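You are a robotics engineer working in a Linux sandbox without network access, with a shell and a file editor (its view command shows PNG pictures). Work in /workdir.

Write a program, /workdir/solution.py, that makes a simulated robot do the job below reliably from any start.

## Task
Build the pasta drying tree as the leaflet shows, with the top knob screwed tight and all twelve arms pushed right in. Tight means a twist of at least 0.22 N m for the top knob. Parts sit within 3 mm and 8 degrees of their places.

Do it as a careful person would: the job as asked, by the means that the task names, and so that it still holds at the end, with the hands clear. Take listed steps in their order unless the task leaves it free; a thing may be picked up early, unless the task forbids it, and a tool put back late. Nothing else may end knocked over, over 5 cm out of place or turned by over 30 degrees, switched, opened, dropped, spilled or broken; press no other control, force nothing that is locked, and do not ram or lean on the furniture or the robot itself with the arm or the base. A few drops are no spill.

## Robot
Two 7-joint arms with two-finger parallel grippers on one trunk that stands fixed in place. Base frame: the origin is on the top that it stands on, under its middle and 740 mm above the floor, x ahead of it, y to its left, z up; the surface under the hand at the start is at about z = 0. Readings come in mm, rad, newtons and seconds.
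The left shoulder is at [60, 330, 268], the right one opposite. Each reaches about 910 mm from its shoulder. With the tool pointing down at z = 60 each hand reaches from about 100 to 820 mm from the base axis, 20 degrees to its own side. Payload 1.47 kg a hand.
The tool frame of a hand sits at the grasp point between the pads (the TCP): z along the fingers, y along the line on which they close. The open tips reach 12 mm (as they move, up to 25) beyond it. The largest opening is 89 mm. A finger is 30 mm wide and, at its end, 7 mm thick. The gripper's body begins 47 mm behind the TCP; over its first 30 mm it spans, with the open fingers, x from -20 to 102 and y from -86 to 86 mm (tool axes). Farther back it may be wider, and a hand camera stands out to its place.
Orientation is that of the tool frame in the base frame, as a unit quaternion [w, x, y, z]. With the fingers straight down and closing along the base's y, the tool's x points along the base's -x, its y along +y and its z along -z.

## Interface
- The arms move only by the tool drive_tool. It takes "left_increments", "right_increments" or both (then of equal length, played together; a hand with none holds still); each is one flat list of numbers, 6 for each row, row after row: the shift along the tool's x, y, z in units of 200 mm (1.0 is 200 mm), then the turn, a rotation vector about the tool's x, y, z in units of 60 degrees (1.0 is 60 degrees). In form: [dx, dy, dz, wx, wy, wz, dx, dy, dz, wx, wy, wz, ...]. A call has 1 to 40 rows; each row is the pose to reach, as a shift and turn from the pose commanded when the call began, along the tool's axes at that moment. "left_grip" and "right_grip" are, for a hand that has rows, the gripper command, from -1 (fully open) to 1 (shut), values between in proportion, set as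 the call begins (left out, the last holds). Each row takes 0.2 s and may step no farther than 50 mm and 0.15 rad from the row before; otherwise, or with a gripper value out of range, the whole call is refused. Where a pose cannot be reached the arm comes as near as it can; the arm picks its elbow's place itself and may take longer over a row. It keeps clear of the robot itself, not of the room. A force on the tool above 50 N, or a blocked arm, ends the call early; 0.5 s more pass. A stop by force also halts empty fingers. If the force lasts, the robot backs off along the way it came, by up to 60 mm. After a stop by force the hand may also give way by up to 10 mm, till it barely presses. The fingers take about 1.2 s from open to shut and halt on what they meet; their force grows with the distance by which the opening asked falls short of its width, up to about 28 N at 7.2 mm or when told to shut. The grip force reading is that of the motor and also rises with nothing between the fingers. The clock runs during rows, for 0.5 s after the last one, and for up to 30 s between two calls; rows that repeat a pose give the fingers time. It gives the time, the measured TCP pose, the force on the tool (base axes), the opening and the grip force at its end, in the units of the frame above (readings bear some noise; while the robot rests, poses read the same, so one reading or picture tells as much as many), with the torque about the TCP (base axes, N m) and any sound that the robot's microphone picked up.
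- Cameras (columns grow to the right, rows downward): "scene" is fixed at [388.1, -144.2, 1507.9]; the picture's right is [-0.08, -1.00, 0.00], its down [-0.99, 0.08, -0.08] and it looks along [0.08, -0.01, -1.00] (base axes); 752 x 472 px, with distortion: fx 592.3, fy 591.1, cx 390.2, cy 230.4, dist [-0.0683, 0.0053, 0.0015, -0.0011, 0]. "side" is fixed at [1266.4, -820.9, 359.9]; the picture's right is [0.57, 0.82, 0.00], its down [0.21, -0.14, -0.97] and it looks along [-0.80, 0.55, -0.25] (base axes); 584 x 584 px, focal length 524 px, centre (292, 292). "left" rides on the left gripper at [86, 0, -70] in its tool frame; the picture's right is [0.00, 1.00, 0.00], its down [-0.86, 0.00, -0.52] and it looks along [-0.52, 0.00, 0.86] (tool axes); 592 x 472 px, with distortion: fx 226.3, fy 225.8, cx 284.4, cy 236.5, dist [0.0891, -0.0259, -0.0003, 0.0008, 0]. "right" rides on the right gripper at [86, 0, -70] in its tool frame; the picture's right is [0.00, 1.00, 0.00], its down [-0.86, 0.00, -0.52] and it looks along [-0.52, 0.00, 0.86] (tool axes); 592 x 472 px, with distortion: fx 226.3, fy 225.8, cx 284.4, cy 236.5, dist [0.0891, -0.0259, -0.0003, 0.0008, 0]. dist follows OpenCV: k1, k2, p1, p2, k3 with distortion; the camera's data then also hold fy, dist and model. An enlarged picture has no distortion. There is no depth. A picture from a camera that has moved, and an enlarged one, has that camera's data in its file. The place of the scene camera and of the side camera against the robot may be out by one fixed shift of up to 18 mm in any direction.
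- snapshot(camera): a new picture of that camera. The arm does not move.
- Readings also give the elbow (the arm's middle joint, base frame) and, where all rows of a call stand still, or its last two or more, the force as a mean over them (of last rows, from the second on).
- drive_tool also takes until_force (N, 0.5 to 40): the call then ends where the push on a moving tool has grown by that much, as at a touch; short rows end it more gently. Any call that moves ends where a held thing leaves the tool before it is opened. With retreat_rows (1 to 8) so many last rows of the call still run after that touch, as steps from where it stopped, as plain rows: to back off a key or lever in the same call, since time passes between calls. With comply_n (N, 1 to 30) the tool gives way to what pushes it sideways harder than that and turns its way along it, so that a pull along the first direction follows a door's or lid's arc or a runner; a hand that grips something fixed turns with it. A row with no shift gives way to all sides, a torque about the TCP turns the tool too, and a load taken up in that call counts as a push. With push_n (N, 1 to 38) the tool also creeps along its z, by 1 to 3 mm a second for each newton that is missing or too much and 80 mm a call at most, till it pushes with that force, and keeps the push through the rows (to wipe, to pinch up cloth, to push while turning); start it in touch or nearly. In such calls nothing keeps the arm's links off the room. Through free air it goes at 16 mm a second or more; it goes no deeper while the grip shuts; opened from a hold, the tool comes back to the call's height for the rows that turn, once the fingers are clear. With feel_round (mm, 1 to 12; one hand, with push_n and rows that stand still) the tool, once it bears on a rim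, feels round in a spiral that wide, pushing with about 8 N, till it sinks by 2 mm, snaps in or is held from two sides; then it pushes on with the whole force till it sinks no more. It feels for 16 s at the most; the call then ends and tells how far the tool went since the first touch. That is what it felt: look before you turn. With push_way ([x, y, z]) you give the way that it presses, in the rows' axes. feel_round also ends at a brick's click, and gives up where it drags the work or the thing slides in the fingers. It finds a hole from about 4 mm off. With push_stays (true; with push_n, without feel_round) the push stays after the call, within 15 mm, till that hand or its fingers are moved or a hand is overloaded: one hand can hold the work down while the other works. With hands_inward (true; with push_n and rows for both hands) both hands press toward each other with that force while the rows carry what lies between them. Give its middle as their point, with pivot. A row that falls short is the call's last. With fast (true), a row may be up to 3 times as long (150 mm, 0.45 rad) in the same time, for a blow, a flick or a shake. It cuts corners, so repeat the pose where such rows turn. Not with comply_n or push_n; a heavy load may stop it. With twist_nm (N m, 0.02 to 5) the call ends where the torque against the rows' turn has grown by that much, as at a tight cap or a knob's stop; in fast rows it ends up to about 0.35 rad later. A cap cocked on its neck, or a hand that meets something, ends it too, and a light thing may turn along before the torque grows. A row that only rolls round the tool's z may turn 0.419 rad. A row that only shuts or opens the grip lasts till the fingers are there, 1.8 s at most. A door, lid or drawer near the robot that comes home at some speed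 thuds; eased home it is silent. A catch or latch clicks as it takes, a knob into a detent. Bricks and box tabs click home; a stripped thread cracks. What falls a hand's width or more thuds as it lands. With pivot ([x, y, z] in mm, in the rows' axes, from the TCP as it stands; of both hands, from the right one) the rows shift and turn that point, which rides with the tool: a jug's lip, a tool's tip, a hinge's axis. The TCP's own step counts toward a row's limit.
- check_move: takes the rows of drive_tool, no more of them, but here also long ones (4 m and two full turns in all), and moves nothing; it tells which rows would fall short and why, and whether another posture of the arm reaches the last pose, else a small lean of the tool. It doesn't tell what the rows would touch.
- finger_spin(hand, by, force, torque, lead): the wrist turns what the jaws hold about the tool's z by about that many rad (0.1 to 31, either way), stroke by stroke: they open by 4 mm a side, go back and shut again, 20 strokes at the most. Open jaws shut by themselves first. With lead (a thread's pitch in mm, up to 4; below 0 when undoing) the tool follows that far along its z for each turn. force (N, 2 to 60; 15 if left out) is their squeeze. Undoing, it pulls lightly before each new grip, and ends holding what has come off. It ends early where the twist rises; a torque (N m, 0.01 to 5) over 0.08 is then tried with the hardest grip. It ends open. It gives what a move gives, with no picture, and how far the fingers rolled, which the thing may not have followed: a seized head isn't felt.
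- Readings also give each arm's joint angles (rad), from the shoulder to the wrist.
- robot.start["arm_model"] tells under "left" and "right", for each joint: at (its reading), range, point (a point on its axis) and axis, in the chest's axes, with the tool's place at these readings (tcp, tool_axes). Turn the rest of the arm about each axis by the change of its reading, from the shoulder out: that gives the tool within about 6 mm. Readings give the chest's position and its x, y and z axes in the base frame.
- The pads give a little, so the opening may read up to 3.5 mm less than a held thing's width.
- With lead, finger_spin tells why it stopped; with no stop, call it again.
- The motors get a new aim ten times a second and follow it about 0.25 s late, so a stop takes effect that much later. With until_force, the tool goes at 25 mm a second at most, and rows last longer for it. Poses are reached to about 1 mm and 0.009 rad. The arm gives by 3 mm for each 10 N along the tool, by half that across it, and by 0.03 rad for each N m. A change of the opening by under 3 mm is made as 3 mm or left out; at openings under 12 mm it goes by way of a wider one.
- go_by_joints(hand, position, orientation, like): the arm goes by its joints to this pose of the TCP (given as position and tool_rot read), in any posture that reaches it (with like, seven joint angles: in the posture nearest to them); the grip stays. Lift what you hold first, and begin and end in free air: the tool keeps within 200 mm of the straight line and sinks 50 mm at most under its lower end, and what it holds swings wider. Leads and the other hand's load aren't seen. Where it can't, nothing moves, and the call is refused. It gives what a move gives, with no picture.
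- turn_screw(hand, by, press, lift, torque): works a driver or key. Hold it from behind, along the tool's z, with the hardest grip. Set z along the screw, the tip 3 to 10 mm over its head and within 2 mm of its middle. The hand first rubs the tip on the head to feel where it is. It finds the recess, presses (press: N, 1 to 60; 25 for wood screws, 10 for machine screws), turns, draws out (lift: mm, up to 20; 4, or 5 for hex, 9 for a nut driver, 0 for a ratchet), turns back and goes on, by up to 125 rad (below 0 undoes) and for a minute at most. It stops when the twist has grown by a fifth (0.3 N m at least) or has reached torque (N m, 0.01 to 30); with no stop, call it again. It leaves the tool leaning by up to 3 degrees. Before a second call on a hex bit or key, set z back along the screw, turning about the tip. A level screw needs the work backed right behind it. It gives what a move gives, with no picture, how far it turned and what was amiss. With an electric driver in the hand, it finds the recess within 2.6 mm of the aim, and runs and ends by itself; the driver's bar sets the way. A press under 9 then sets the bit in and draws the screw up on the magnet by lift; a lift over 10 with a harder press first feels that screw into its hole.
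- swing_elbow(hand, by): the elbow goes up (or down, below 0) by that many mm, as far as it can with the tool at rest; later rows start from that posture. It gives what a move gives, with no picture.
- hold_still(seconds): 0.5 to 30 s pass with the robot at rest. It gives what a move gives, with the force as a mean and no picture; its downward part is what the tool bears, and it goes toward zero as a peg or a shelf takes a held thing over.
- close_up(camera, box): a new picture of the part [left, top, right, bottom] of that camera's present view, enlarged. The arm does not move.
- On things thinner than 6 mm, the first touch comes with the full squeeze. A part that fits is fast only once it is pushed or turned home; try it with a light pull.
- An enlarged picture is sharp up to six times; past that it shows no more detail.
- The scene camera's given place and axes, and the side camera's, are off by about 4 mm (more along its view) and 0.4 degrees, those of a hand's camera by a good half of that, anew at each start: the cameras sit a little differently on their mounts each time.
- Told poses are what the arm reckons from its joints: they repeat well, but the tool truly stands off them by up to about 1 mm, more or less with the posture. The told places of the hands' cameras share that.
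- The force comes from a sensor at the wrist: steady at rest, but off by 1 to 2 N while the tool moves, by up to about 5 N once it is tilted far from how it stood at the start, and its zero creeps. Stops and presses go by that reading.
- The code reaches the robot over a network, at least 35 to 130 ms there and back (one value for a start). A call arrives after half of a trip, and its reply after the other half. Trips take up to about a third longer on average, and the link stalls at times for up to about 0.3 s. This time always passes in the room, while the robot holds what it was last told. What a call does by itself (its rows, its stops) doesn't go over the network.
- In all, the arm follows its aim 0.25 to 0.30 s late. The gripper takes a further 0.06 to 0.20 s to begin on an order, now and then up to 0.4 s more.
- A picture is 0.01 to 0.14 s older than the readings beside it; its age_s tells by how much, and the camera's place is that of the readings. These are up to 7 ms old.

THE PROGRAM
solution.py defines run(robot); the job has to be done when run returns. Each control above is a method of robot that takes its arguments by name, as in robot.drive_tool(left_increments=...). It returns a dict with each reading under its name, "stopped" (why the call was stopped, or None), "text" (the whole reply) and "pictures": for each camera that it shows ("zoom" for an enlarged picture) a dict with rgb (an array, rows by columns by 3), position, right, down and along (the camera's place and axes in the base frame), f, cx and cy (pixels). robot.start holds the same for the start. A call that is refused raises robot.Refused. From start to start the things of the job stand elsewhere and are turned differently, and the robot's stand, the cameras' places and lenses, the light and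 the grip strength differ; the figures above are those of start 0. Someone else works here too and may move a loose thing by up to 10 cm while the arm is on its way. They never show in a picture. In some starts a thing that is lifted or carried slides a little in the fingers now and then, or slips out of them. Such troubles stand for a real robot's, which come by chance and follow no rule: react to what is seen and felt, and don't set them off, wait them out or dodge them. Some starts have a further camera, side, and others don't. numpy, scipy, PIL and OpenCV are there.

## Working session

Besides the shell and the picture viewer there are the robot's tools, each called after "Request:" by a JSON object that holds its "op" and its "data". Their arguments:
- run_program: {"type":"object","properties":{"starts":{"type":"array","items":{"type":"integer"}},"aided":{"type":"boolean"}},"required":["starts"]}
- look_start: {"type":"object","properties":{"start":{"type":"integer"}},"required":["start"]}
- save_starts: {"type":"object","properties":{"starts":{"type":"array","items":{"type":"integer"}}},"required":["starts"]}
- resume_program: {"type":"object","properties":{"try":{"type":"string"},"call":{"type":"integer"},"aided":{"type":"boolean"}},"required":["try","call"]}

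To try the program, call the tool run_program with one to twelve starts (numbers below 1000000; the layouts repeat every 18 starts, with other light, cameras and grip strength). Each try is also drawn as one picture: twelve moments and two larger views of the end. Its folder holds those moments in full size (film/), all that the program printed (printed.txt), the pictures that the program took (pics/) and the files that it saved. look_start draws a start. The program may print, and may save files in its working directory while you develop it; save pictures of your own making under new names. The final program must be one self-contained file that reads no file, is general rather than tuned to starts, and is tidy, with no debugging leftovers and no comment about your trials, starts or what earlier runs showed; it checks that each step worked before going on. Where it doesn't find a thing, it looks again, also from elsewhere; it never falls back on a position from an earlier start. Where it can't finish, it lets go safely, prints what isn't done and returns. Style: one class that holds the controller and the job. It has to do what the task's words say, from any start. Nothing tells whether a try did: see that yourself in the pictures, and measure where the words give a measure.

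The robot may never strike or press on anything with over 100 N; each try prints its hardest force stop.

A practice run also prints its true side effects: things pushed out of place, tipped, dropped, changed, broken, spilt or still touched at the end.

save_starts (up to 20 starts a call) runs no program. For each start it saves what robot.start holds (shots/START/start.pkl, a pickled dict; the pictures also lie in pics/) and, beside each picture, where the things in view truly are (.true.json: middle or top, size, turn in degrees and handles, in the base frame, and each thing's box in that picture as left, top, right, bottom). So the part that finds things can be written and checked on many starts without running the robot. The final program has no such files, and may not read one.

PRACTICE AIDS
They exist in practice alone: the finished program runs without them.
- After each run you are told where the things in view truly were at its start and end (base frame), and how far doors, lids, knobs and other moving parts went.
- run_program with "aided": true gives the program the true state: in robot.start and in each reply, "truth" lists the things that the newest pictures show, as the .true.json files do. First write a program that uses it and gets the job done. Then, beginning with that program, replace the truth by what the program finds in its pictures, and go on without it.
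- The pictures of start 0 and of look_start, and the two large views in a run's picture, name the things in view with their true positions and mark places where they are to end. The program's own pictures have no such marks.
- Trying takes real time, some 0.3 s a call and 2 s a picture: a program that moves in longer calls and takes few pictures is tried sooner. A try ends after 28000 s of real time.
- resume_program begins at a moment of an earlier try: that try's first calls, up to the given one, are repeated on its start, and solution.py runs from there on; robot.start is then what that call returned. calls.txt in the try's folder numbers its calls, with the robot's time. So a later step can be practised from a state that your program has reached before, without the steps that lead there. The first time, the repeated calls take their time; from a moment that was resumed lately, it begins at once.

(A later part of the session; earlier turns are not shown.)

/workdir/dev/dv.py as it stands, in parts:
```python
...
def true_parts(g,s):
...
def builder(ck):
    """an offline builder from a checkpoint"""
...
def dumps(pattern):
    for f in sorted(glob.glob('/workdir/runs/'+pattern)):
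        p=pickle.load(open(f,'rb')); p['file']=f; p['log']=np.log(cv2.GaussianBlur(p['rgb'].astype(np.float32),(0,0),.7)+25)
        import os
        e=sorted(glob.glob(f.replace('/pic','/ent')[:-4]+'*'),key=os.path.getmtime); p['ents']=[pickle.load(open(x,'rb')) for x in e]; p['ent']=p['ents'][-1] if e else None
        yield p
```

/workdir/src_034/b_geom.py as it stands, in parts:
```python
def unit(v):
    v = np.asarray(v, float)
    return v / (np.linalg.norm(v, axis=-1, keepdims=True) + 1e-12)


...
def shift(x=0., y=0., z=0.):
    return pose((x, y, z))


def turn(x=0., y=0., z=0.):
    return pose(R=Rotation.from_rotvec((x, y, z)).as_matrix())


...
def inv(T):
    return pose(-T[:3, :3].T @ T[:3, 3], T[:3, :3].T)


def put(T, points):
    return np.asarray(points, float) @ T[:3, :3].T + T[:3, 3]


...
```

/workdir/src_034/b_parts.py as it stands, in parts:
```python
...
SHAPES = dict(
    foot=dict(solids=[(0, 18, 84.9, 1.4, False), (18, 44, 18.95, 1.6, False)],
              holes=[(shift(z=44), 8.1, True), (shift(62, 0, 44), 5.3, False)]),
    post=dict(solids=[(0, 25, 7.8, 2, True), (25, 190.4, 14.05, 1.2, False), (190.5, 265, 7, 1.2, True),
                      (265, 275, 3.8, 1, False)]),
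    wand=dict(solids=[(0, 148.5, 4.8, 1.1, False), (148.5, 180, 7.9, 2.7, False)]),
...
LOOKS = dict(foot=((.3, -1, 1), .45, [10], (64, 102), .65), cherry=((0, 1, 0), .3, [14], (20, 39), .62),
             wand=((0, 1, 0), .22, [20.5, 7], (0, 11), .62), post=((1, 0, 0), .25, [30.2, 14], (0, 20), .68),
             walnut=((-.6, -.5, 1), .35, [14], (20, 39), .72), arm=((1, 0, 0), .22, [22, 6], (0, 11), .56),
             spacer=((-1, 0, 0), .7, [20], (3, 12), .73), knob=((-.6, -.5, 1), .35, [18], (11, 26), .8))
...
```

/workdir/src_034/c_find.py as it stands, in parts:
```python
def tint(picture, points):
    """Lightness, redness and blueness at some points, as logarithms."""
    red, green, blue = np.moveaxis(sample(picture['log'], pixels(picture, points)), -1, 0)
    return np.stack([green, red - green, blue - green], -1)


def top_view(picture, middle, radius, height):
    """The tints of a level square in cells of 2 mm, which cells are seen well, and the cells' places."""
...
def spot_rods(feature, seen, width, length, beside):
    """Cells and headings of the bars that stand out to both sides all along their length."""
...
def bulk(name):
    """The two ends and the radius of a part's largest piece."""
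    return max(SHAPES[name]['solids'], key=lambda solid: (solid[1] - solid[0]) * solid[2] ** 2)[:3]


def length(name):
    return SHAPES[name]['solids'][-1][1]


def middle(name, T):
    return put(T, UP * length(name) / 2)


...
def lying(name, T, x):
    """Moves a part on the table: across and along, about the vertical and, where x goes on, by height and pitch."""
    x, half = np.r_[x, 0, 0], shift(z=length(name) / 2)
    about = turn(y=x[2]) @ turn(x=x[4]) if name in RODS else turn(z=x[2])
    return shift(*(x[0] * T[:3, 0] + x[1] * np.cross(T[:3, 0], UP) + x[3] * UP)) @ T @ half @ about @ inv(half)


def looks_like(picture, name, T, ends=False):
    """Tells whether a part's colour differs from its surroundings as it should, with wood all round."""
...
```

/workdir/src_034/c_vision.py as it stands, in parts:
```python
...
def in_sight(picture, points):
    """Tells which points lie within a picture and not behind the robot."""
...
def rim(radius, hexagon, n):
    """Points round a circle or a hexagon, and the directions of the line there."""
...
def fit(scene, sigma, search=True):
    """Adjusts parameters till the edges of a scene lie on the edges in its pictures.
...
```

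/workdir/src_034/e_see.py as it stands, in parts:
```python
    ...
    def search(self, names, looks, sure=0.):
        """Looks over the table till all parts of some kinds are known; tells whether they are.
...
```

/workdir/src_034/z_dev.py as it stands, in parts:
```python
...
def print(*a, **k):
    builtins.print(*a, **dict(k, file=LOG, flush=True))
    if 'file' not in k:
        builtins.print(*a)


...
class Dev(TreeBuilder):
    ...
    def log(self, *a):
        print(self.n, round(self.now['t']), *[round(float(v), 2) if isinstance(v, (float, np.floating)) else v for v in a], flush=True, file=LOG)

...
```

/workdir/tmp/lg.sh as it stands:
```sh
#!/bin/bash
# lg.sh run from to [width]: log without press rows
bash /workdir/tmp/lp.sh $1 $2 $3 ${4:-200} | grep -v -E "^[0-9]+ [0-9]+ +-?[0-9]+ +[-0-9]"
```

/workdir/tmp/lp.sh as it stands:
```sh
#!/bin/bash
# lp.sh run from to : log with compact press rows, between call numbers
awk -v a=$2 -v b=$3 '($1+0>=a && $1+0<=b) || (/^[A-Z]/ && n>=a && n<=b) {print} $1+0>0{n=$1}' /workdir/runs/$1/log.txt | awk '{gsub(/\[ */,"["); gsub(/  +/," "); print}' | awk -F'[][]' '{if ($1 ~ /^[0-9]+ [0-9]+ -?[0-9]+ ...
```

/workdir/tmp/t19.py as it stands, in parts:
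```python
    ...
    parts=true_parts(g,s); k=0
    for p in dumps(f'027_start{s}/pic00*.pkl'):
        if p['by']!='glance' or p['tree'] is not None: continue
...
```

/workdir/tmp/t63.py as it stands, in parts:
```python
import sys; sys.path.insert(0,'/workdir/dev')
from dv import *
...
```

View /workdir/tmp/m.png

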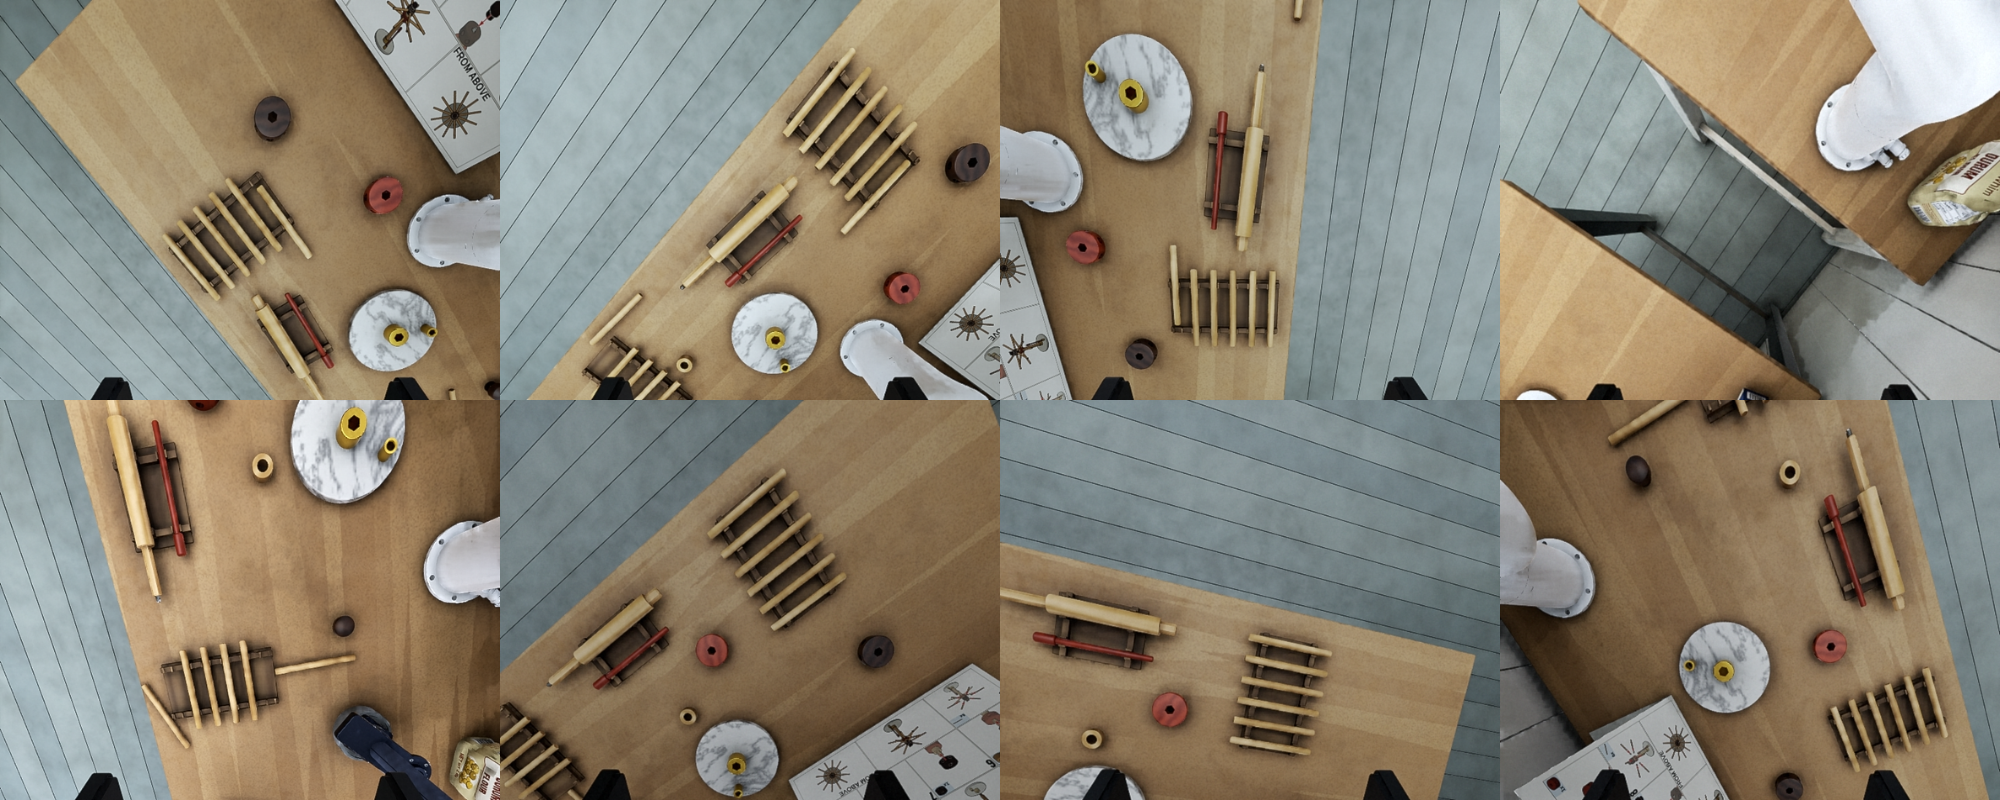

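View /workdir/tmp/room3.png

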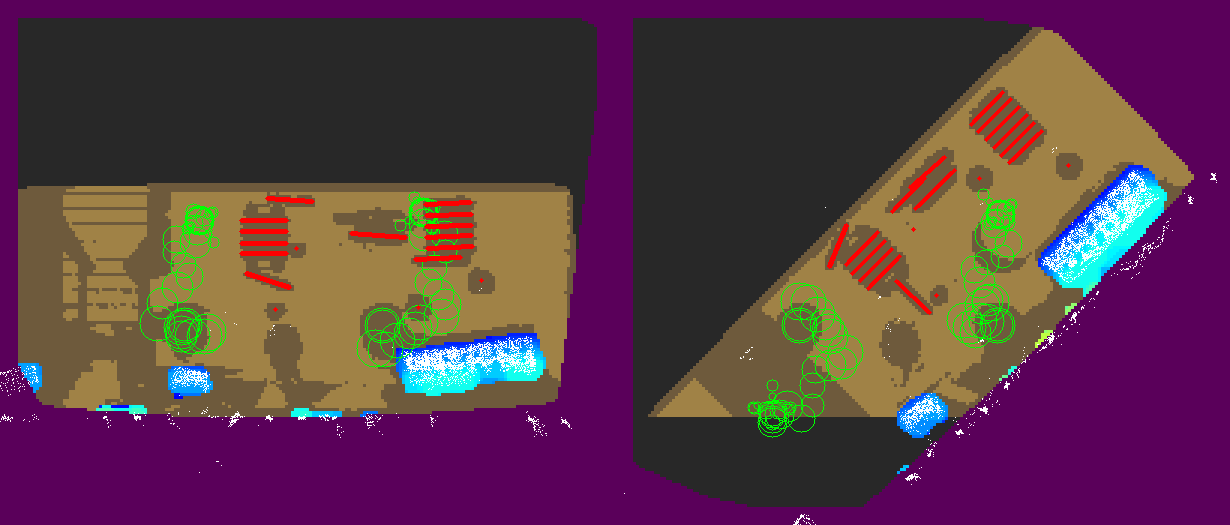

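```bash
cd /workdir; cat src/c_vision.py; cat > tmp/t64.py <<'E'
import sys; sys.path.insert(0,'/workdir/dev')
from dv import *
b,G=builder('/workdir/runs/034_start127/ck0114.pkl'); g=G.fit.__globals__
name='post'
for r in sys.argv[1:]:
  s=int(r.split('start')[1]); T=[T for n,T in true_parts(g,s) if n==name][0]
  for p in dumps(r+'/pic0[01]*.pkl'):
    if p['by']!='glance' or 'post' in p['fitted']: continue
    eye=p['eye'][:3,3]
    vis=G.in_sight(p,G.put(T,np.linspace(-8,283,30)[:,None]*G.UP)).mean()
    if vis<.9: continue
    tints,seen,places=G.top_view(p,G.middle(name,T),200,20.)
    w,c,_,radii,_=G.LOOKS[name]; low,high,size=G.bulk(name)
    spots=G.spot_rods(np.float32(tints@w)/c,seen,2*size,high-low,radii[1])
    res=[]
    for TT in (T,T@G.shift(z=275)@G.turn(y=np.pi)):
        x,share=G.fit(lambda x:[(G.SHAPES[name],G.lying(name,TT,x),p)],[4,7,.04]); res.append((share[0],G.lying(name,TT,x)))
    sh,F=max(res,key=lambda r:r[0]); m=G.put(F,G.UP*(low+high)/2); m=eye+(m-eye)*(eye[2]-20)/(eye[2]-m[2])
    d=[G.put(G.inv(F),places[c])[[0,2]].round()-(0,108) for c,a in spots if np.linalg.norm((places[c]-m)[:2])<50]
    rings=[np.linspace((x,0,low+4),(x,0,high-4),36) for x in (0,20,-20)]; t=G.tint(p,np.array([G.put(F,r) for r in rings]))
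    step=((t[0]-t[1:])@w).mean(0)/c
    print(r,p['n'],'vis',round(vis,2),'down',round(G.unit(eye-m)[2],2),'share',[round(r[0],2) for r in res],'spots',d,'like',G.looks_like(p,name,F),G.looks_like(p,name,F,True),'p40',np.percentile(step,40).round(2),'ends',step[:3].mean().round(2),step[-3:].mean().round(2))
E
python3 tmp/t64.py 034_start127 034_start131 034_start129 033_start109 033_start113 2>&1 | cut -c1-220
```

```text
def pixels(picture, points):
    """Where points of the base frame show in a picture."""
    C = put(inv(picture['eye']), points)
    x, y = (C[..., i] / np.maximum(C[..., 2], 1) for i in (0, 1))
    if 'dist' in picture:
        k1, k2, p1, p2, k3 = picture['dist']
        r = np.minimum(x * x + y * y, 3)
        s = 1 + k1 * r + k2 * r ** 2 + k3 * r ** 3
        x, y = x * s + 2 * p1 * x * y + p2 * (r + 2 * x * x), y * s + p1 * (r + 2 * y * y) + 2 * p2 * x * y
    return np.stack([picture['cx'] + picture['f'] * x, picture['cy'] + picture.get('fy', picture['f']) * y], -1)


def sample(image, at):
    return cv2.remap(image, np.float32(at), None, cv2.INTER_LINEAR, borderMode=cv2.BORDER_REPLICATE)


def unblocked(eye, points, balls):
    """Tells which points no ball hides from the eye."""
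    rays, centres = points - eye, balls[:, :3] - eye
    dot = unit(rays) @ centres.T
    along = np.clip(dot, 0, np.linalg.norm(rays, axis=-1)[..., None])
    return ((centres ** 2).sum(1) + along * (along - 2 * dot) > balls[:, 3] ** 2).all(-1)


def in_sight(picture, points):
    """Tells which points lie within a picture and not behind the robot."""
    if points.size > 12000:
        return np.concatenate([in_sight(picture, half) for half in np.array_split(points, 2)])
    at, eye, balls = pixels(picture, points), picture['eye'][:3, 3], picture['blockers']
    return (unblocked(eye, points, balls) & (at > 4).all(-1) & (at < np.array(picture['rgb'].shape[1::-1]) - 5).all(-1)
            & ((points - eye) @ picture['eye'][:3, 1] < .74 * ((points - eye) @ picture['eye'][:3, 2])))


def rim(radius, hexagon, n):
    """Points round a circle or a hexagon, and the directions of the line there."""
    if hexagon:
        corners = np.array([heading(k * 60 * DEG) for k in range(7)]) * radius / np.cos(30 * DEG)
        sides = np.diff(corners, axis=0)
        points = corners[:6, None] + sides[:, None] * np.linspace(.2, .8, n // 6)[:, None]
        return points.reshape(-1, 3), np.repeat(unit(sides), n // 6, 0)
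    a = (np.arange(n) + .5) * 2 * np.pi / n
    return np.c_[np.cos(a), np.sin(a), 0 * a] * radius, np.c_[-np.sin(a), np.cos(a), 0 * a]


def covered(shape, eye, points):
    """Tells which points a shape hides from the eye; all in the shape's frame."""
    hidden, rays = np.zeros(len(points), bool), eye - points + 1e-9
    for low, high, radius, fillet, _ in shape.get('solids', ()):
        skin = .3 + .4 * fillet
        first, last = np.sort([(low + skin - points[:, 2]) / rays[:, 2], (high - skin - points[:, 2]) / rays[:, 2]], 0)
        first, last = np.maximum(first, 0), np.minimum(last, 1)
        t = np.clip(-(points * rays)[:, :2].sum(1) / (rays[:, :2] ** 2).sum(1), first, last)
        hidden |= (first < last) & (np.linalg.norm((points + t[:, None] * rays)[:, :2], axis=1) < radius - skin)
    return hidden


def outline(shape, eye):
    """Points on the edges that a shape shows to the eye, and the edges' directions; all in the shape's frame."""
    edges = [(np.linspace(a, b, 12), np.tile(unit(b - a), (12, 1))) for a, b in shape.get('lines', ())]
    away, toward = np.hypot(*eye[:2]), bearing(eye)
    for low, high, radius, fillet, hexagon in shape.get('solids', ()):
        if hexagon:
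            corners = np.arange(6) * 60 * DEG
            front = away * np.cos(toward - corners - 30 * DEG) > radius
            shown = front | np.roll(front, 1) if np.linalg.norm(eye) < 200 else front != np.roll(front, 1)
            flanks = [heading(a) * radius / np.cos(30 * DEG) for a in corners[shown]]
        else:
            flanks = [heading(toward + side * np.arccos(radius / away)) * radius for side in (1, -1) if away > radius]
        heights = np.linspace(low + fillet + .5, high - fillet - .5, int(np.clip((high - low) / 3, 6, 40)))
        edges += [(flank + heights[:, None] * UP, np.tile(UP, (len(heights), 1))) for flank in flanks]
        for z, side in ((low + fillet, -1), (high - fillet, 1)):
            points, along = rim(radius - fillet, hexagon, 48 if radius < 25 else 96)
            points[:, 2] = z
            outward, normal = np.cross(along, UP), unit(np.cross(along, eye - points))
            normal *= np.sign((normal * (outward + side * UP)).sum(1))[:, None]
            grazed = ((normal * outward).sum(1) > -1e-3) & (normal[:, 2] * side > -1e-3)
            edges.append(((points + fillet * normal)[grazed], along[grazed]))
    for T, radius, hexagon in shape.get('holes', ()):
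        if unit(eye - T[:3, 3]) @ T[:3, 2] > .25:
            points, along = rim(radius, hexagon, 36)
            edges.append((put(T, points), along @ T[:3, :3].T))
    return tuple(np.vstack(part) for part in zip(*edges))


def fit(scene, sigma, search=True):
    """Adjusts parameters till the edges of a scene lie on the edges in its pictures.

    scene(x) lists (shape, pose, picture); sigma tells how far each parameter may be from zero.
    Returns the parameters and, for each entry of the scene, the share of its edges that were found."""
    sigma, random = np.array(sigma, float), np.random.default_rng(0)
    n = len(sigma)
    x = np.zeros(n)
    for stage in range(-2 * search, 4):
        entries, moved = scene(x * sigma), [scene((x + 1e-3 * e) * sigma) for e in np.eye(n)]
        J, probes = [], []
        for i, (shape, T, picture) in enumerate(entries):
            eye = picture['eye'][:3, 3]
            points, along = outline(shape, put(inv(T), eye))
            seen = in_sight(picture, put(T, points))
            for other, S, shown_in in entries:
                if shown_in is picture:
                    seen &= ~covered(other, put(inv(S), eye), put(inv(S) @ T, points))
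            points, along = points[seen], along[seen]
            at = pixels(picture, put(T, points))
            tangent = unit(pixels(picture, put(T, points + .1 * along)) - at)
            normal = tangent[:, ::-1] * [1, -1]
            J.append(np.stack([((pixels(m[i][2], put(m[i][1], points)) - at) * normal).sum(1) * 1e3 for m in moved], 1))
            probes.append((picture, at, tangent, normal))
        owner, J = np.repeat(np.arange(len(J)), [len(j) for j in J]), np.vstack(J)
        if len(J) < 12:
            return x * sigma, np.zeros(len(entries))
        spread = (1, .4, 0)[min(stage + 2, 2)]
        span = int(np.clip(2.5 * spread * np.linalg.norm(J, axis=1).max(), 8, 120))
        steps, rows = np.arange(-span, span + 1.), np.arange(len(J))
        profiles = np.vstack([sum(sample(picture['log'], (at + a * tangent)[:, None] + normal[:, None] * steps[:, None])
                                  for a in (-2, 0, 2)) / 3 for picture, at, tangent, normal in probes if len(at)])
        contrast, slope = (np.linalg.norm(ndimage.gaussian_filter1d(p, 1., axis=1, order=1, mode='nearest'), axis=2)
                           for p in (profiles, np.exp(profiles)))
        edge = contrast / (contrast + .05)
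        if spread:
            best, scatter = np.zeros(n), np.eye(n) * spread ** 2
            for blur in (span / 16, span / 32, 1, .7):
                trials = np.vstack([best, random.multivariate_normal(best, scatter, 1200)])
                columns = np.clip(np.rint(trials @ J.T) + span, 0, 2 * span).astype(int)
                score = (ndimage.gaussian_filter1d(edge, max(blur, .7), axis=1)[rows, columns].mean(1)
                         - .002 * ((trials + x) ** 2).sum(1))
                elite = trials[np.argsort(-score)[:25]]
                best, scatter = elite[0], np.cov(elite.T).reshape(n, n) * 1.5 + np.eye(n) * 1e-6
            x = x + best
            continue
        width = 3 if stage < 2 else 2
        j = np.argmax((contrast * np.exp(-.5 * (steps / width) ** 2))[:, 1:-1], 1) + 1
        for _ in range(2):
            j = np.clip(j + np.sign(slope[rows, j + 1] - slope[rows, j - 1]).astype(int)
                        * (np.maximum(slope[rows, j + 1], slope[rows, j - 1]) > slope[rows, j]), 1, 2 * span - 1)
        a, b, c = slope[rows, j - 1], slope[rows, j], slope[rows, j + 1]
        gap = steps[j] + np.clip(.5 * (a - c) / np.minimum(a - 2 * b + c, -1e-9), -.5, .5)
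        trust, change = edge[rows, j] * (b >= np.maximum(a, c)), np.zeros(n)
        for _ in range(4):
            weighted = J.T * trust / (1 + ((gap - J @ change) * 2 / width) ** 2) ** 2
            change = np.linalg.solve(weighted @ J + 2 * np.eye(n), weighted @ gap - 2 * x)
        x = x + change
    found = (np.abs(gap - J @ change) < 1.5) & (trust > .2)
    return x * sigma, np.bincount(owner, found, len(entries)) / np.maximum(np.bincount(owner, None, len(entries)), 20)
034_start127 51 vis 1.0 down 1.0 share [np.float64(0.81), np.float64(0.47)] spots [array([-0.,  7.]), array([39., 26.]), array([39.,  0.])] like False False p40 3.87 ends 1.81 4.2
034_start127 76 vis 1.0 down 0.99 share [np.float64(0.78), np.float64(0.52)] spots [array([-0.,  5.]), array([38., 29.]), array([ 39., -10.]), array([ 38., -26.])] like False False p40 3.95 ends 1.67 3.27
034_start127 168 vis 1.0 down 1.0 share [np.float64(0.78), np.float64(0.61)] spots [array([0., 6.]), array([38., 29.]), array([39., -9.])] like False False p40 3.97 ends 1.67 3.15
034_start131 16 vis 0.93 down 0.9 share [np.float64(0.8), np.float64(0.66)] spots [array([-2., -2.]), array([40.,  9.])] like True True p40 4.34 ends 1.81 4.58
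034_start131 23 vis 1.0 down 0.92 share [np.float64(0.74), np.float64(0.62)] spots [array([-3.,  8.]), array([41., -5.]), array([41., 18.])] like True True p40 4.27 ends 2.99 2.94
034_start131 92 vis 0.9 down 0.95 share [np.float64(0.79), np.float64(0.76)] spots [array([-2.,  5.]), array([39., -5.])] like True True p40 4.27 ends 3.03 2.39
034_start131 116 vis 1.0 down 0.92 share [np.float64(0.89), np.float64(0.54)] spots [array([-7.,  1.]), array([39., 19.])] like True True p40 4.14 ends 2.84 3.37
034_start129 15 vis 1.0 down 0.88 share [np.float64(0.7), np.float64(0.68)] spots [array([-5., -1.])] like True True p40 4.07 ends 1.68 4.18
034_start129 23 vis 1.0 down 0.91 share [np.float64(0.72), np.float64(0.53)] spots [array([-2., 14.]), array([40.,  8.])] like True True p40 4.57 ends 2.41 2.45
033_start109 89 vis 1.0 down 0.99 share [np.float64(0.95), np.float64(0.58)] spots [array([0., 5.]), array([40., 28.])] like True True p40 4.66 ends 2.07 4.37
033_start113 15 vis 1.0 down 0.93 share [np.float64(0.8), np.float64(0.67)] spots [array([-2.,  2.]), array([39.,  6.])] like True True p40 4.16 ends 1.52 4.72
033_start113 56 vis 1.0 down 0.91 share [np.float64(0.9), np.float64(0.45)] spots [array([-7.,  1.])] like True True p40 4.16 ends 2.44 3.54
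```

```bash
cd /workdir; cat > tmp/t65.py <<'E'
import sys; sys.path.insert(0,'/workdir/dev')
from dv import *
b,G=builder('/workdir/runs/034_start127/ck0114.pkl'); g=G.fit.__globals__
for r in sorted(glob.glob('/workdir/runs/03[234]_start*')):
  s=int(r.split('start')[1]); parts=true_parts(g,s); out={}
  for p in dumps(r.split('/')[-1]+'/pic00*.pkl'):
    if p['by']!='glance' or p['tree'] is not None: continue
    for name,T in parts:
        low,high,radius=G.bulk(name)
        if name in G.RODS: line=G.put(T,np.linspace(low+4,high-4,36)[:,None]*G.UP)
        else: line=G.middle(name,T)[None]
        if not G.in_sight(p,line).all(): continue
        far=G.rim(G.length(name)/2+20 if name in G.RODS else radius+22,False,36)[0]+G.middle(name,T); seen=G.in_sight(p,far)
        out.setdefault('far',[]).append(np.percentile((G.tint(p,far[None])[0]@(0,1,-1))[seen],65))
        if name in G.RODS: out.setdefault(name,[]).append(np.median(G.tint(p,line[None])[0]@(0,1,-1)))
  print(r.split('/')[-1],{k:np.percentile(v,[0,10,50]).round(2).tolist() for k,v in out.items()})
E
python3 tmp/t65.py 2>&1 | cut -c1-220
```

```text
032_start102 {'far': [0.58, 0.66, 0.72], 'wand': [0.94, 0.94, 0.94], 'arm': [0.47, 0.53, 0.63], 'post': [0.47, 0.47, 0.49]}
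032_start104 {'far': [0.45, 0.48, 0.55], 'post': [0.42, 0.43, 0.45], 'wand': [0.9, 0.91, 0.94], 'arm': [0.42, 0.43, 0.52]}
032_start106 {'far': [0.47, 0.52, 0.58], 'post': [0.38, 0.39, 0.43], 'wand': [0.87, 0.88, 0.9], 'arm': [0.37, 0.42, 0.54]}
032_start107 {'far': [0.49, 0.51, 0.57], 'post': [0.34, 0.35, 0.38], 'wand': [0.85, 0.87, 0.94], 'arm': [0.36, 0.44, 0.54]}
032_start91 {'far': [0.48, 0.51, 0.56], 'wand': [0.84, 0.87, 0.99], 'arm': [0.39, 0.41, 0.48], 'post': [0.37, 0.37, 0.37]}
032_start92 {'far': [0.35, 0.37, 0.42], 'post': [0.27, 0.28, 0.29], 'wand': [0.7, 0.7, 0.7], 'arm': [0.27, 0.29, 0.39]}
032_start93 {'far': [0.53, 0.57, 0.63], 'post': [0.47, 0.47, 0.47], 'wand': [0.9, 0.9, 0.9], 'arm': [0.51, 0.51, 0.55]}
032_start95 {'far': [0.47, 0.5, 0.55], 'post': [0.37, 0.37, 0.4], 'wand': [0.78, 0.81, 0.93], 'arm': [0.36, 0.39, 0.52]}
032_start97 {'far': [0.49, 0.5, 0.57], 'post': [0.38, 0.39, 0.44], 'wand': [0.96, 0.96, 0.98], 'arm': [0.41, 0.44, 0.55]}
032_start99 {'far': [0.48, 0.54, 0.6], 'post': [0.4, 0.42, 0.48], 'wand': [0.86, 0.86, 0.89], 'arm': [0.39, 0.4, 0.5]}
033_start109 {'far': [0.46, 0.53, 0.6], 'wand': [0.83, 0.85, 0.94], 'arm': [0.39, 0.43, 0.53], 'post': [0.38, 0.39, 0.41]}
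033_start110 {'far': [0.5, 0.53, 0.58], 'post': [0.46, 0.46, 0.46], 'wand': [0.96, 0.96, 0.96], 'arm': [0.32, 0.37, 0.49]}
033_start111 {'far': [0.42, 0.43, 0.46], 'post': [0.33, 0.34, 0.36], 'wand': [0.74, 0.75, 0.81], 'arm': [0.38, 0.39, 0.43]}
033_start113 {'far': [0.47, 0.5, 0.54], 'post': [0.33, 0.34, 0.39], 'wand': [0.84, 0.86, 0.94], 'arm': [0.37, 0.38, 0.5]}
034_start127 {'far': [0.29, 0.31, 0.38], 'wand': [0.63, 0.63, 0.66], 'arm': [0.21, 0.25, 0.34], 'post': [0.21, 0.22, 0.22]}
034_start128 {'far': [0.45, 0.47, 0.52], 'post': [0.43, 0.44, 0.48], 'wand': [0.82, 0.83, 0.84], 'arm': [0.38, 0.4, 0.54]}
034_start129 {'far': [0.57, 0.58, 0.64], 'post': [0.47, 0.48, 0.48], 'wand': [0.94, 0.95, 1.01], 'arm': [0.51, 0.54, 0.57]}
034_start131 {'far': [0.35, 0.38, 0.41], 'post': [0.28, 0.29, 0.33], 'wand': [0.65, 0.67, 0.75], 'arm': [0.28, 0.32, 0.4]}
```

```bash
cd /workdir; cat > tmp/t66.py <<'E'
import re,glob
rows=[]
for f in sorted(glob.glob('/workdir/runs/0[23]*_start*/log.txt')):
    if int(f.split('/')[-2][:3])<27: continue
    for l in open(f):
        m=re.search(r'measure (\w+) \[(.*?)\] \[.*?\] \[(.*?)\] .* (True|False)$',l.strip())
        if m: rows.append((m[1],max(map(float,m[3].split(','))),f.split('/')[-2],l.split()[0],m[2]))
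for n in sorted({r[0] for r in rows}):
    v=sorted(r for r in rows if r[0]==n); print(n,len(v))
    for r in v:
        if .45<r[1]<.78: print('    ',r)
E
python3 tmp/t66.py; bash tmp/lg.sh 034_start128 40 420 190 | grep -v "locate\|hold \|takes\|glance\|found"
```

```text
arm 664
     ('arm', 0.5, '033_start110', '674', ' 351.39 -154.4    22.  ')
     ('arm', 0.53, '027_start71', '1140', ' 414.91 -125.8    22.  ')
     ('arm', 0.57, '028_start72', '688', '393.91 162.87   6.  ')
     ('arm', 0.62, '034_start131', '39', '494.86 -33.6   22.  ')
     ('arm', 0.73, '027_start55', '376', '211.12  50.29   6.  ')
     ('arm', 0.74, '032_start99', '536', ' 336.79 -465.93   22.  ')
     ('arm', 0.75, '032_start95', '1509', '315.47 125.15  22.  ')
     ('arm', 0.76, '032_start104', '290', ' 595.26 -419.03    6.  ')
     ('arm', 0.76, '034_start128', '716', ' 270.19 -566.15   22.  ')
     ('arm', 0.77, '027_start63', '442', ' 337.1  -465.87   22.  ')
     ('arm', 0.77, '027_start63', '701', '322.02 215.17  22.  ')
     ('arm', 0.77, '027_start63', '950', '437.01 227.43   6.  ')
     ('arm', 0.77, '032_start99', '891', ' 371.45 -476.34   22.  ')
cherry 46
     ('cherry', 0.58, '028_start83', '156', ' 552.11 -278.56   14.  ')
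     ('cherry', 0.59, '028_start83', '165', ' 553.12 -275.62   14.  ')
     ('cherry', 0.6, '028_start83', '231', ' 551.63 -277.52   14.  ')
     ('cherry', 0.64, '032_start99', '170', '203.98 -84.91  13.17')
     ('cherry', 0.72, '028_start72', '119', ' 609.36 -288.97   14.  ')
     ('cherry', 0.75, '032_start95', '139', ' 551.19 -269.44   13.83')
     ('cherry', 0.76, '028_start85', '124', ' 468.56 -377.48   14.  ')
foot 47
knob 40
post 37
     ('post', 0.76, '027_start63', '89', '345.08 -22.89  30.2 ')
spacer 49
walnut 43
     ('walnut', 0.51, '028_start83', '272', ' 478.3  -492.21   14.  ')
     ('walnut', 0.63, '028_start76', '186', ' 603.78 -214.14   14.  ')
     ('walnut', 0.7, '028_start72', '177', ' 510.43 -435.68   14.  ')
     ('walnut', 0.72, '028_start78', '174', ' 616.54 -246.71   14.  ')
     ('walnut', 0.77, '032_start106', '153', ' 502.47 -348.38   14.  ')
wand 35
     ('wand', 0.77, '027_start70', '184', '439.64 -76.69  18.88')
41 63 measure arm [311.37 -675.2 2.59] [83. 1.48] [0.14, 0.74, 0.92] (0.92, 2.6, 1.5) True
41 63 loose [('arm', [83.0, -492.0, 8.0], 2.0), ('arm', [108.0, 95.0, 6.0], 2.0), ('arm', [166.0, -533.0, 22.0], 1.84), ('arm', [173.0, 154.0, 22.0], 1.86), ('arm', [200.0, -544.0, 22.0], 1.
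41 63 == stand the foot cpu 16 real 83 mem 325
41 63 site [170. -20. 0.] 18.14 9.47 90.0
41 63 site [150. -50. 0.] 32.57 26.1 84.85
Could not stand the foot: no good place for the tree is known
46 69 == stand the foot cpu 23 real 98 mem 333
46 69 site [160. -30. 0.] 17.29 9.53 92.2
46 69 site [200. -20. 0.] 46.44 35.52 80.62
54 87 measure arm [107.77 94.96 6. ] [99.72 0. ] [0.12, 0.92] (0.96, 4.6, -0.2) True
56 90 ! drive_tool stopped in row 6 (left hand): the force on the tool changed by as much as was asked
57 91 take left arm [-0.1 0.21 -24.23] 24.1
59 93 == stand the foot cpu 24 real 120 mem 333
59 93 site [160. -30. 0.] 17.0 9.53 92.2
59 93 site [200. -20. 0.] 46.6 35.53 80.62
66 104 measure arm [107.86 93.94 4.26] [99.71 -0.24] [0.49, 0.82, 0.93] (0.93, 4.3, -0.2) True
68 109 ! drive_tool stopped in row 12 (left hand): the force on the tool changed by as much as was asked
69 110 take left arm [2.17 0.2 -5.59] 24.1
71 112 == stand the foot cpu 26 real 140 mem 333
71 112 site [160. -30. 0.] 16.89 9.54 92.2
71 112 site [200. -20. 0.] 46.53 35.53 80.62
78 122 measure arm [107.8 94.9 6. ] [99.71 0. ] [0.15, 0.92] (0.95, 4.7, -0.2) True
80 126 ! drive_tool stopped in row 6 (left hand): the force on the tool changed by as much as was asked
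81 126 take left arm [0.84 0.45 -24.33] 24.1
83 129 == stand the foot cpu 28 real 158 mem 333
83 129 site [160. -30. 0.] 17.02 9.53 92.2
83 129 site [200. -20. 0.] 46.6 35.53 80.62
90 140 measure arm [108.09 94.15 4.69] [99.74 0.04] [0.62, 0.86, 1.0] (1.0, 4.7, 0.0) True
92 145 ! drive_tool stopped in row 13 (left hand): the force on the tool changed by as much as was asked
94 148 take left arm [2.48 -0.25 -4.84] 12.0
96 150 put_away left left arm [240. 360. 6.]
110 171 == stand the foot cpu 35 real 207 mem 338
110 171 site [170. -20. 0.] 14.61 7.8 90.0
110 171 site [150. -50. 0.] 30.81 24.38 84.85
117 186 measure foot [10.94 -163.73 22. ] [62.4 0. ] [0.88] False True
120 193 take left foot [0.51 0.23 -2.91] 34.8
130 217 measure foot [169.32 -17.62 22. ] [63.46 0. ] [0.9] False True
130 217 == bring far parts nearer cpu 37 real 262 mem 338
135 225 measure arm [311.21 -675.53 3.24] [83.06 1.19] [0.55, 0.81, 0.92] (0.92, 3.2, 1.2) True
137 229 ! drive_tool stopped in row 12 (right hand): the force on the tool changed by as much as was asked
139 232 take right arm [-0.27 0.29 -5.49] 12.0
141 234 put_away right right arm [180. -710. 6.]
148 246 == fit the post cpu 38 real 293 mem 338
157 260 measure post [266.34 -190.93 30.2 ] [65.86 0. ] [0.83, 0.6, 0.58, 0.48] (0.83, 30.2, 1.3) True
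160 268 take right post [-0.21 0.21 0.22] 27.9
172 285 ! drive_tool stopped in row 14 (right hand): the force on the tool changed by as much as was asked
172 285 seat post -18.25 6.75 [1.7 1.8 -2.8]
177 291 stands post [-0.55 -3.68 -1.43] [-1.25 0.03 -0.19] [0.74]
177 291 == fit the wand cpu 40 real 340 mem 338
186 305 measure wand [210.47 -184.41 20.5 ] [65.92 0. ] [0.85, 0.54, 0.33, 0.29] (0.89, 24.0, -0.3) True
189 312 take left wand [-0.26 0.01 -0.09] 10.0
204 333 ! drive_tool stopped in row 18 (left hand): the force on the tool changed by as much as was asked
204 333 seat wand -26.52 -0.52 [-0.3 0.4 0.6]
209 338 stands wand [4.68 -1.68 0.04] [-0.59 -1.14 0. ] [0.88]
209 338 == fit the cherry cpu 41 real 392 mem 338
214 346 measure cherry [251.62 -416.34 13.61] [7.25 0. ] [0.92] False True
217 353 take right cherry [0.38 0.22 0.01] 58.0
233 380 seat cherry -78.93 0.07 [-0.7 0.6 -1.2]
235 384 == fit the spacer cpu 42 real 448 mem 338
251 419 no route right [2.37 0.27 0.71 2.98 1.47 -0.96 0.03] False
254 423 measure spacer [-118.24 -41.46 9.98] [0.01 0. ] [0.95] False True
257 430 take right spacer [-0.1 -0.58 -0.8 ] 31.6
259 432 put_away right left spacer [300. 300. 10.]
260 442 ! go_by_joints stopped (right hand): the arm was blocked (arm near the robot's body)
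Could not fit the spacer: the right arm met something
261 443 == fit the spacer cpu 59 real 518 mem 338
261 443 put_away right right spacer [170. -790. 10.]
283 483 ! drive_tool stopped in row 11 (right hand): the force on the tool changed by as much as was asked
291 496 measure spacer [170.89 -789.68 9.45] [161.05 0. ] [0.85] False True
294 503 take right spacer [0.2 -0.41 0.25] 30.8
304 521 seat spacer -56.94 0.06 [-0.9 -0.1 3.3]
306 524 == fit the walnut cpu 68 real 625 mem 338
312 533 measure walnut [46.62 -592.65 13.67] [2.02 0. ] [0.86] False True
315 540 take right walnut [-0.56 0.2 0.07] 57.2
333 567 seat walnut -36.49 0.51 [-0.6 -0.8 2.7]
335 571 == fit the knob cpu 69 real 693 mem 338
343 584 measure knob [-175.53 -38.75 14.44] [0.08 0. ] [0.92] False True
346 591 take right knob [0.05 -0.35 0.29] 35.2
361 616 seat knob -1.58 -0.08 [-0.4 -0.7 2.8]
364 627 thread [-0.1 0. -2.5] [168.1 -18. 328.5] [0.67 -0.57 0.43 2.22 0.22 1.45 2.31]
365 628 == screw the knob tight cpu 75 real 780 mem 338
371 645 stroke [169.8 -18. 325.5] [0.68 -0.55 0.41 2.22 0.21 1.45 2.32] [-0.5 -0.1 -1. ] 0.03 35.6 True
377 662 stroke [169.3 -17.4 324.9] [0.69 -0.56 0.41 2.23 0.22 1.44 2.32] [-0.3 -0.2 -1.4] 0.02 35.6 True
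383 678 stroke [169.1 -18. 323.8] [0.71 -0.56 0.39 2.24 0.21 1.44 2.33] [-0.3 0.1 -1.4] 0.01 35.6 True
389 695 stroke [169.8 -17.7 322.5] [0.71 -0.56 0.39 2.24 0.21 1.43 2.33] [-0.7 -0.2 -1.2] 0.02 35.6 True
395 711 stroke [168.2 -17.8 321.5] [0.7 -0.56 0.41 2.24 0.21 1.43 2.33] [-0.3 -0.1 -1.3] 0.02 35.6 True
401 728 stroke [169.4 -17.1 320.5] [0.68 -0.56 0.42 2.24 0.22 1.43 2.31] [-0.5 -0.2 -1.2] 0.0 35.6 True
407 741 ! drive_tool stopped in row 20 (right hand): the torque grew by the amount asked
407 741 stroke [169.4 -17.3 320.1] [1.19 -0.5 0.04 2.25 0.01 1.4 0.22] [-0.6 -0.2 -1.2] -0.02 35.6 False
418 754 twists [0.06 0.15 0.18 0.22 0.23 0.25 0.29 0.33] [-0.5 -0.8 7.3] [169.6 -16.7 320. ]
420 758 == push in 12 arms cpu 75 real 1010 mem 338
420 758 ease [30. 7.6 3.2 5.4 7.2 6.9 4.5 3.5 2.5 9.1 30. ]
420 758 turn -20.0 right 0.19
```

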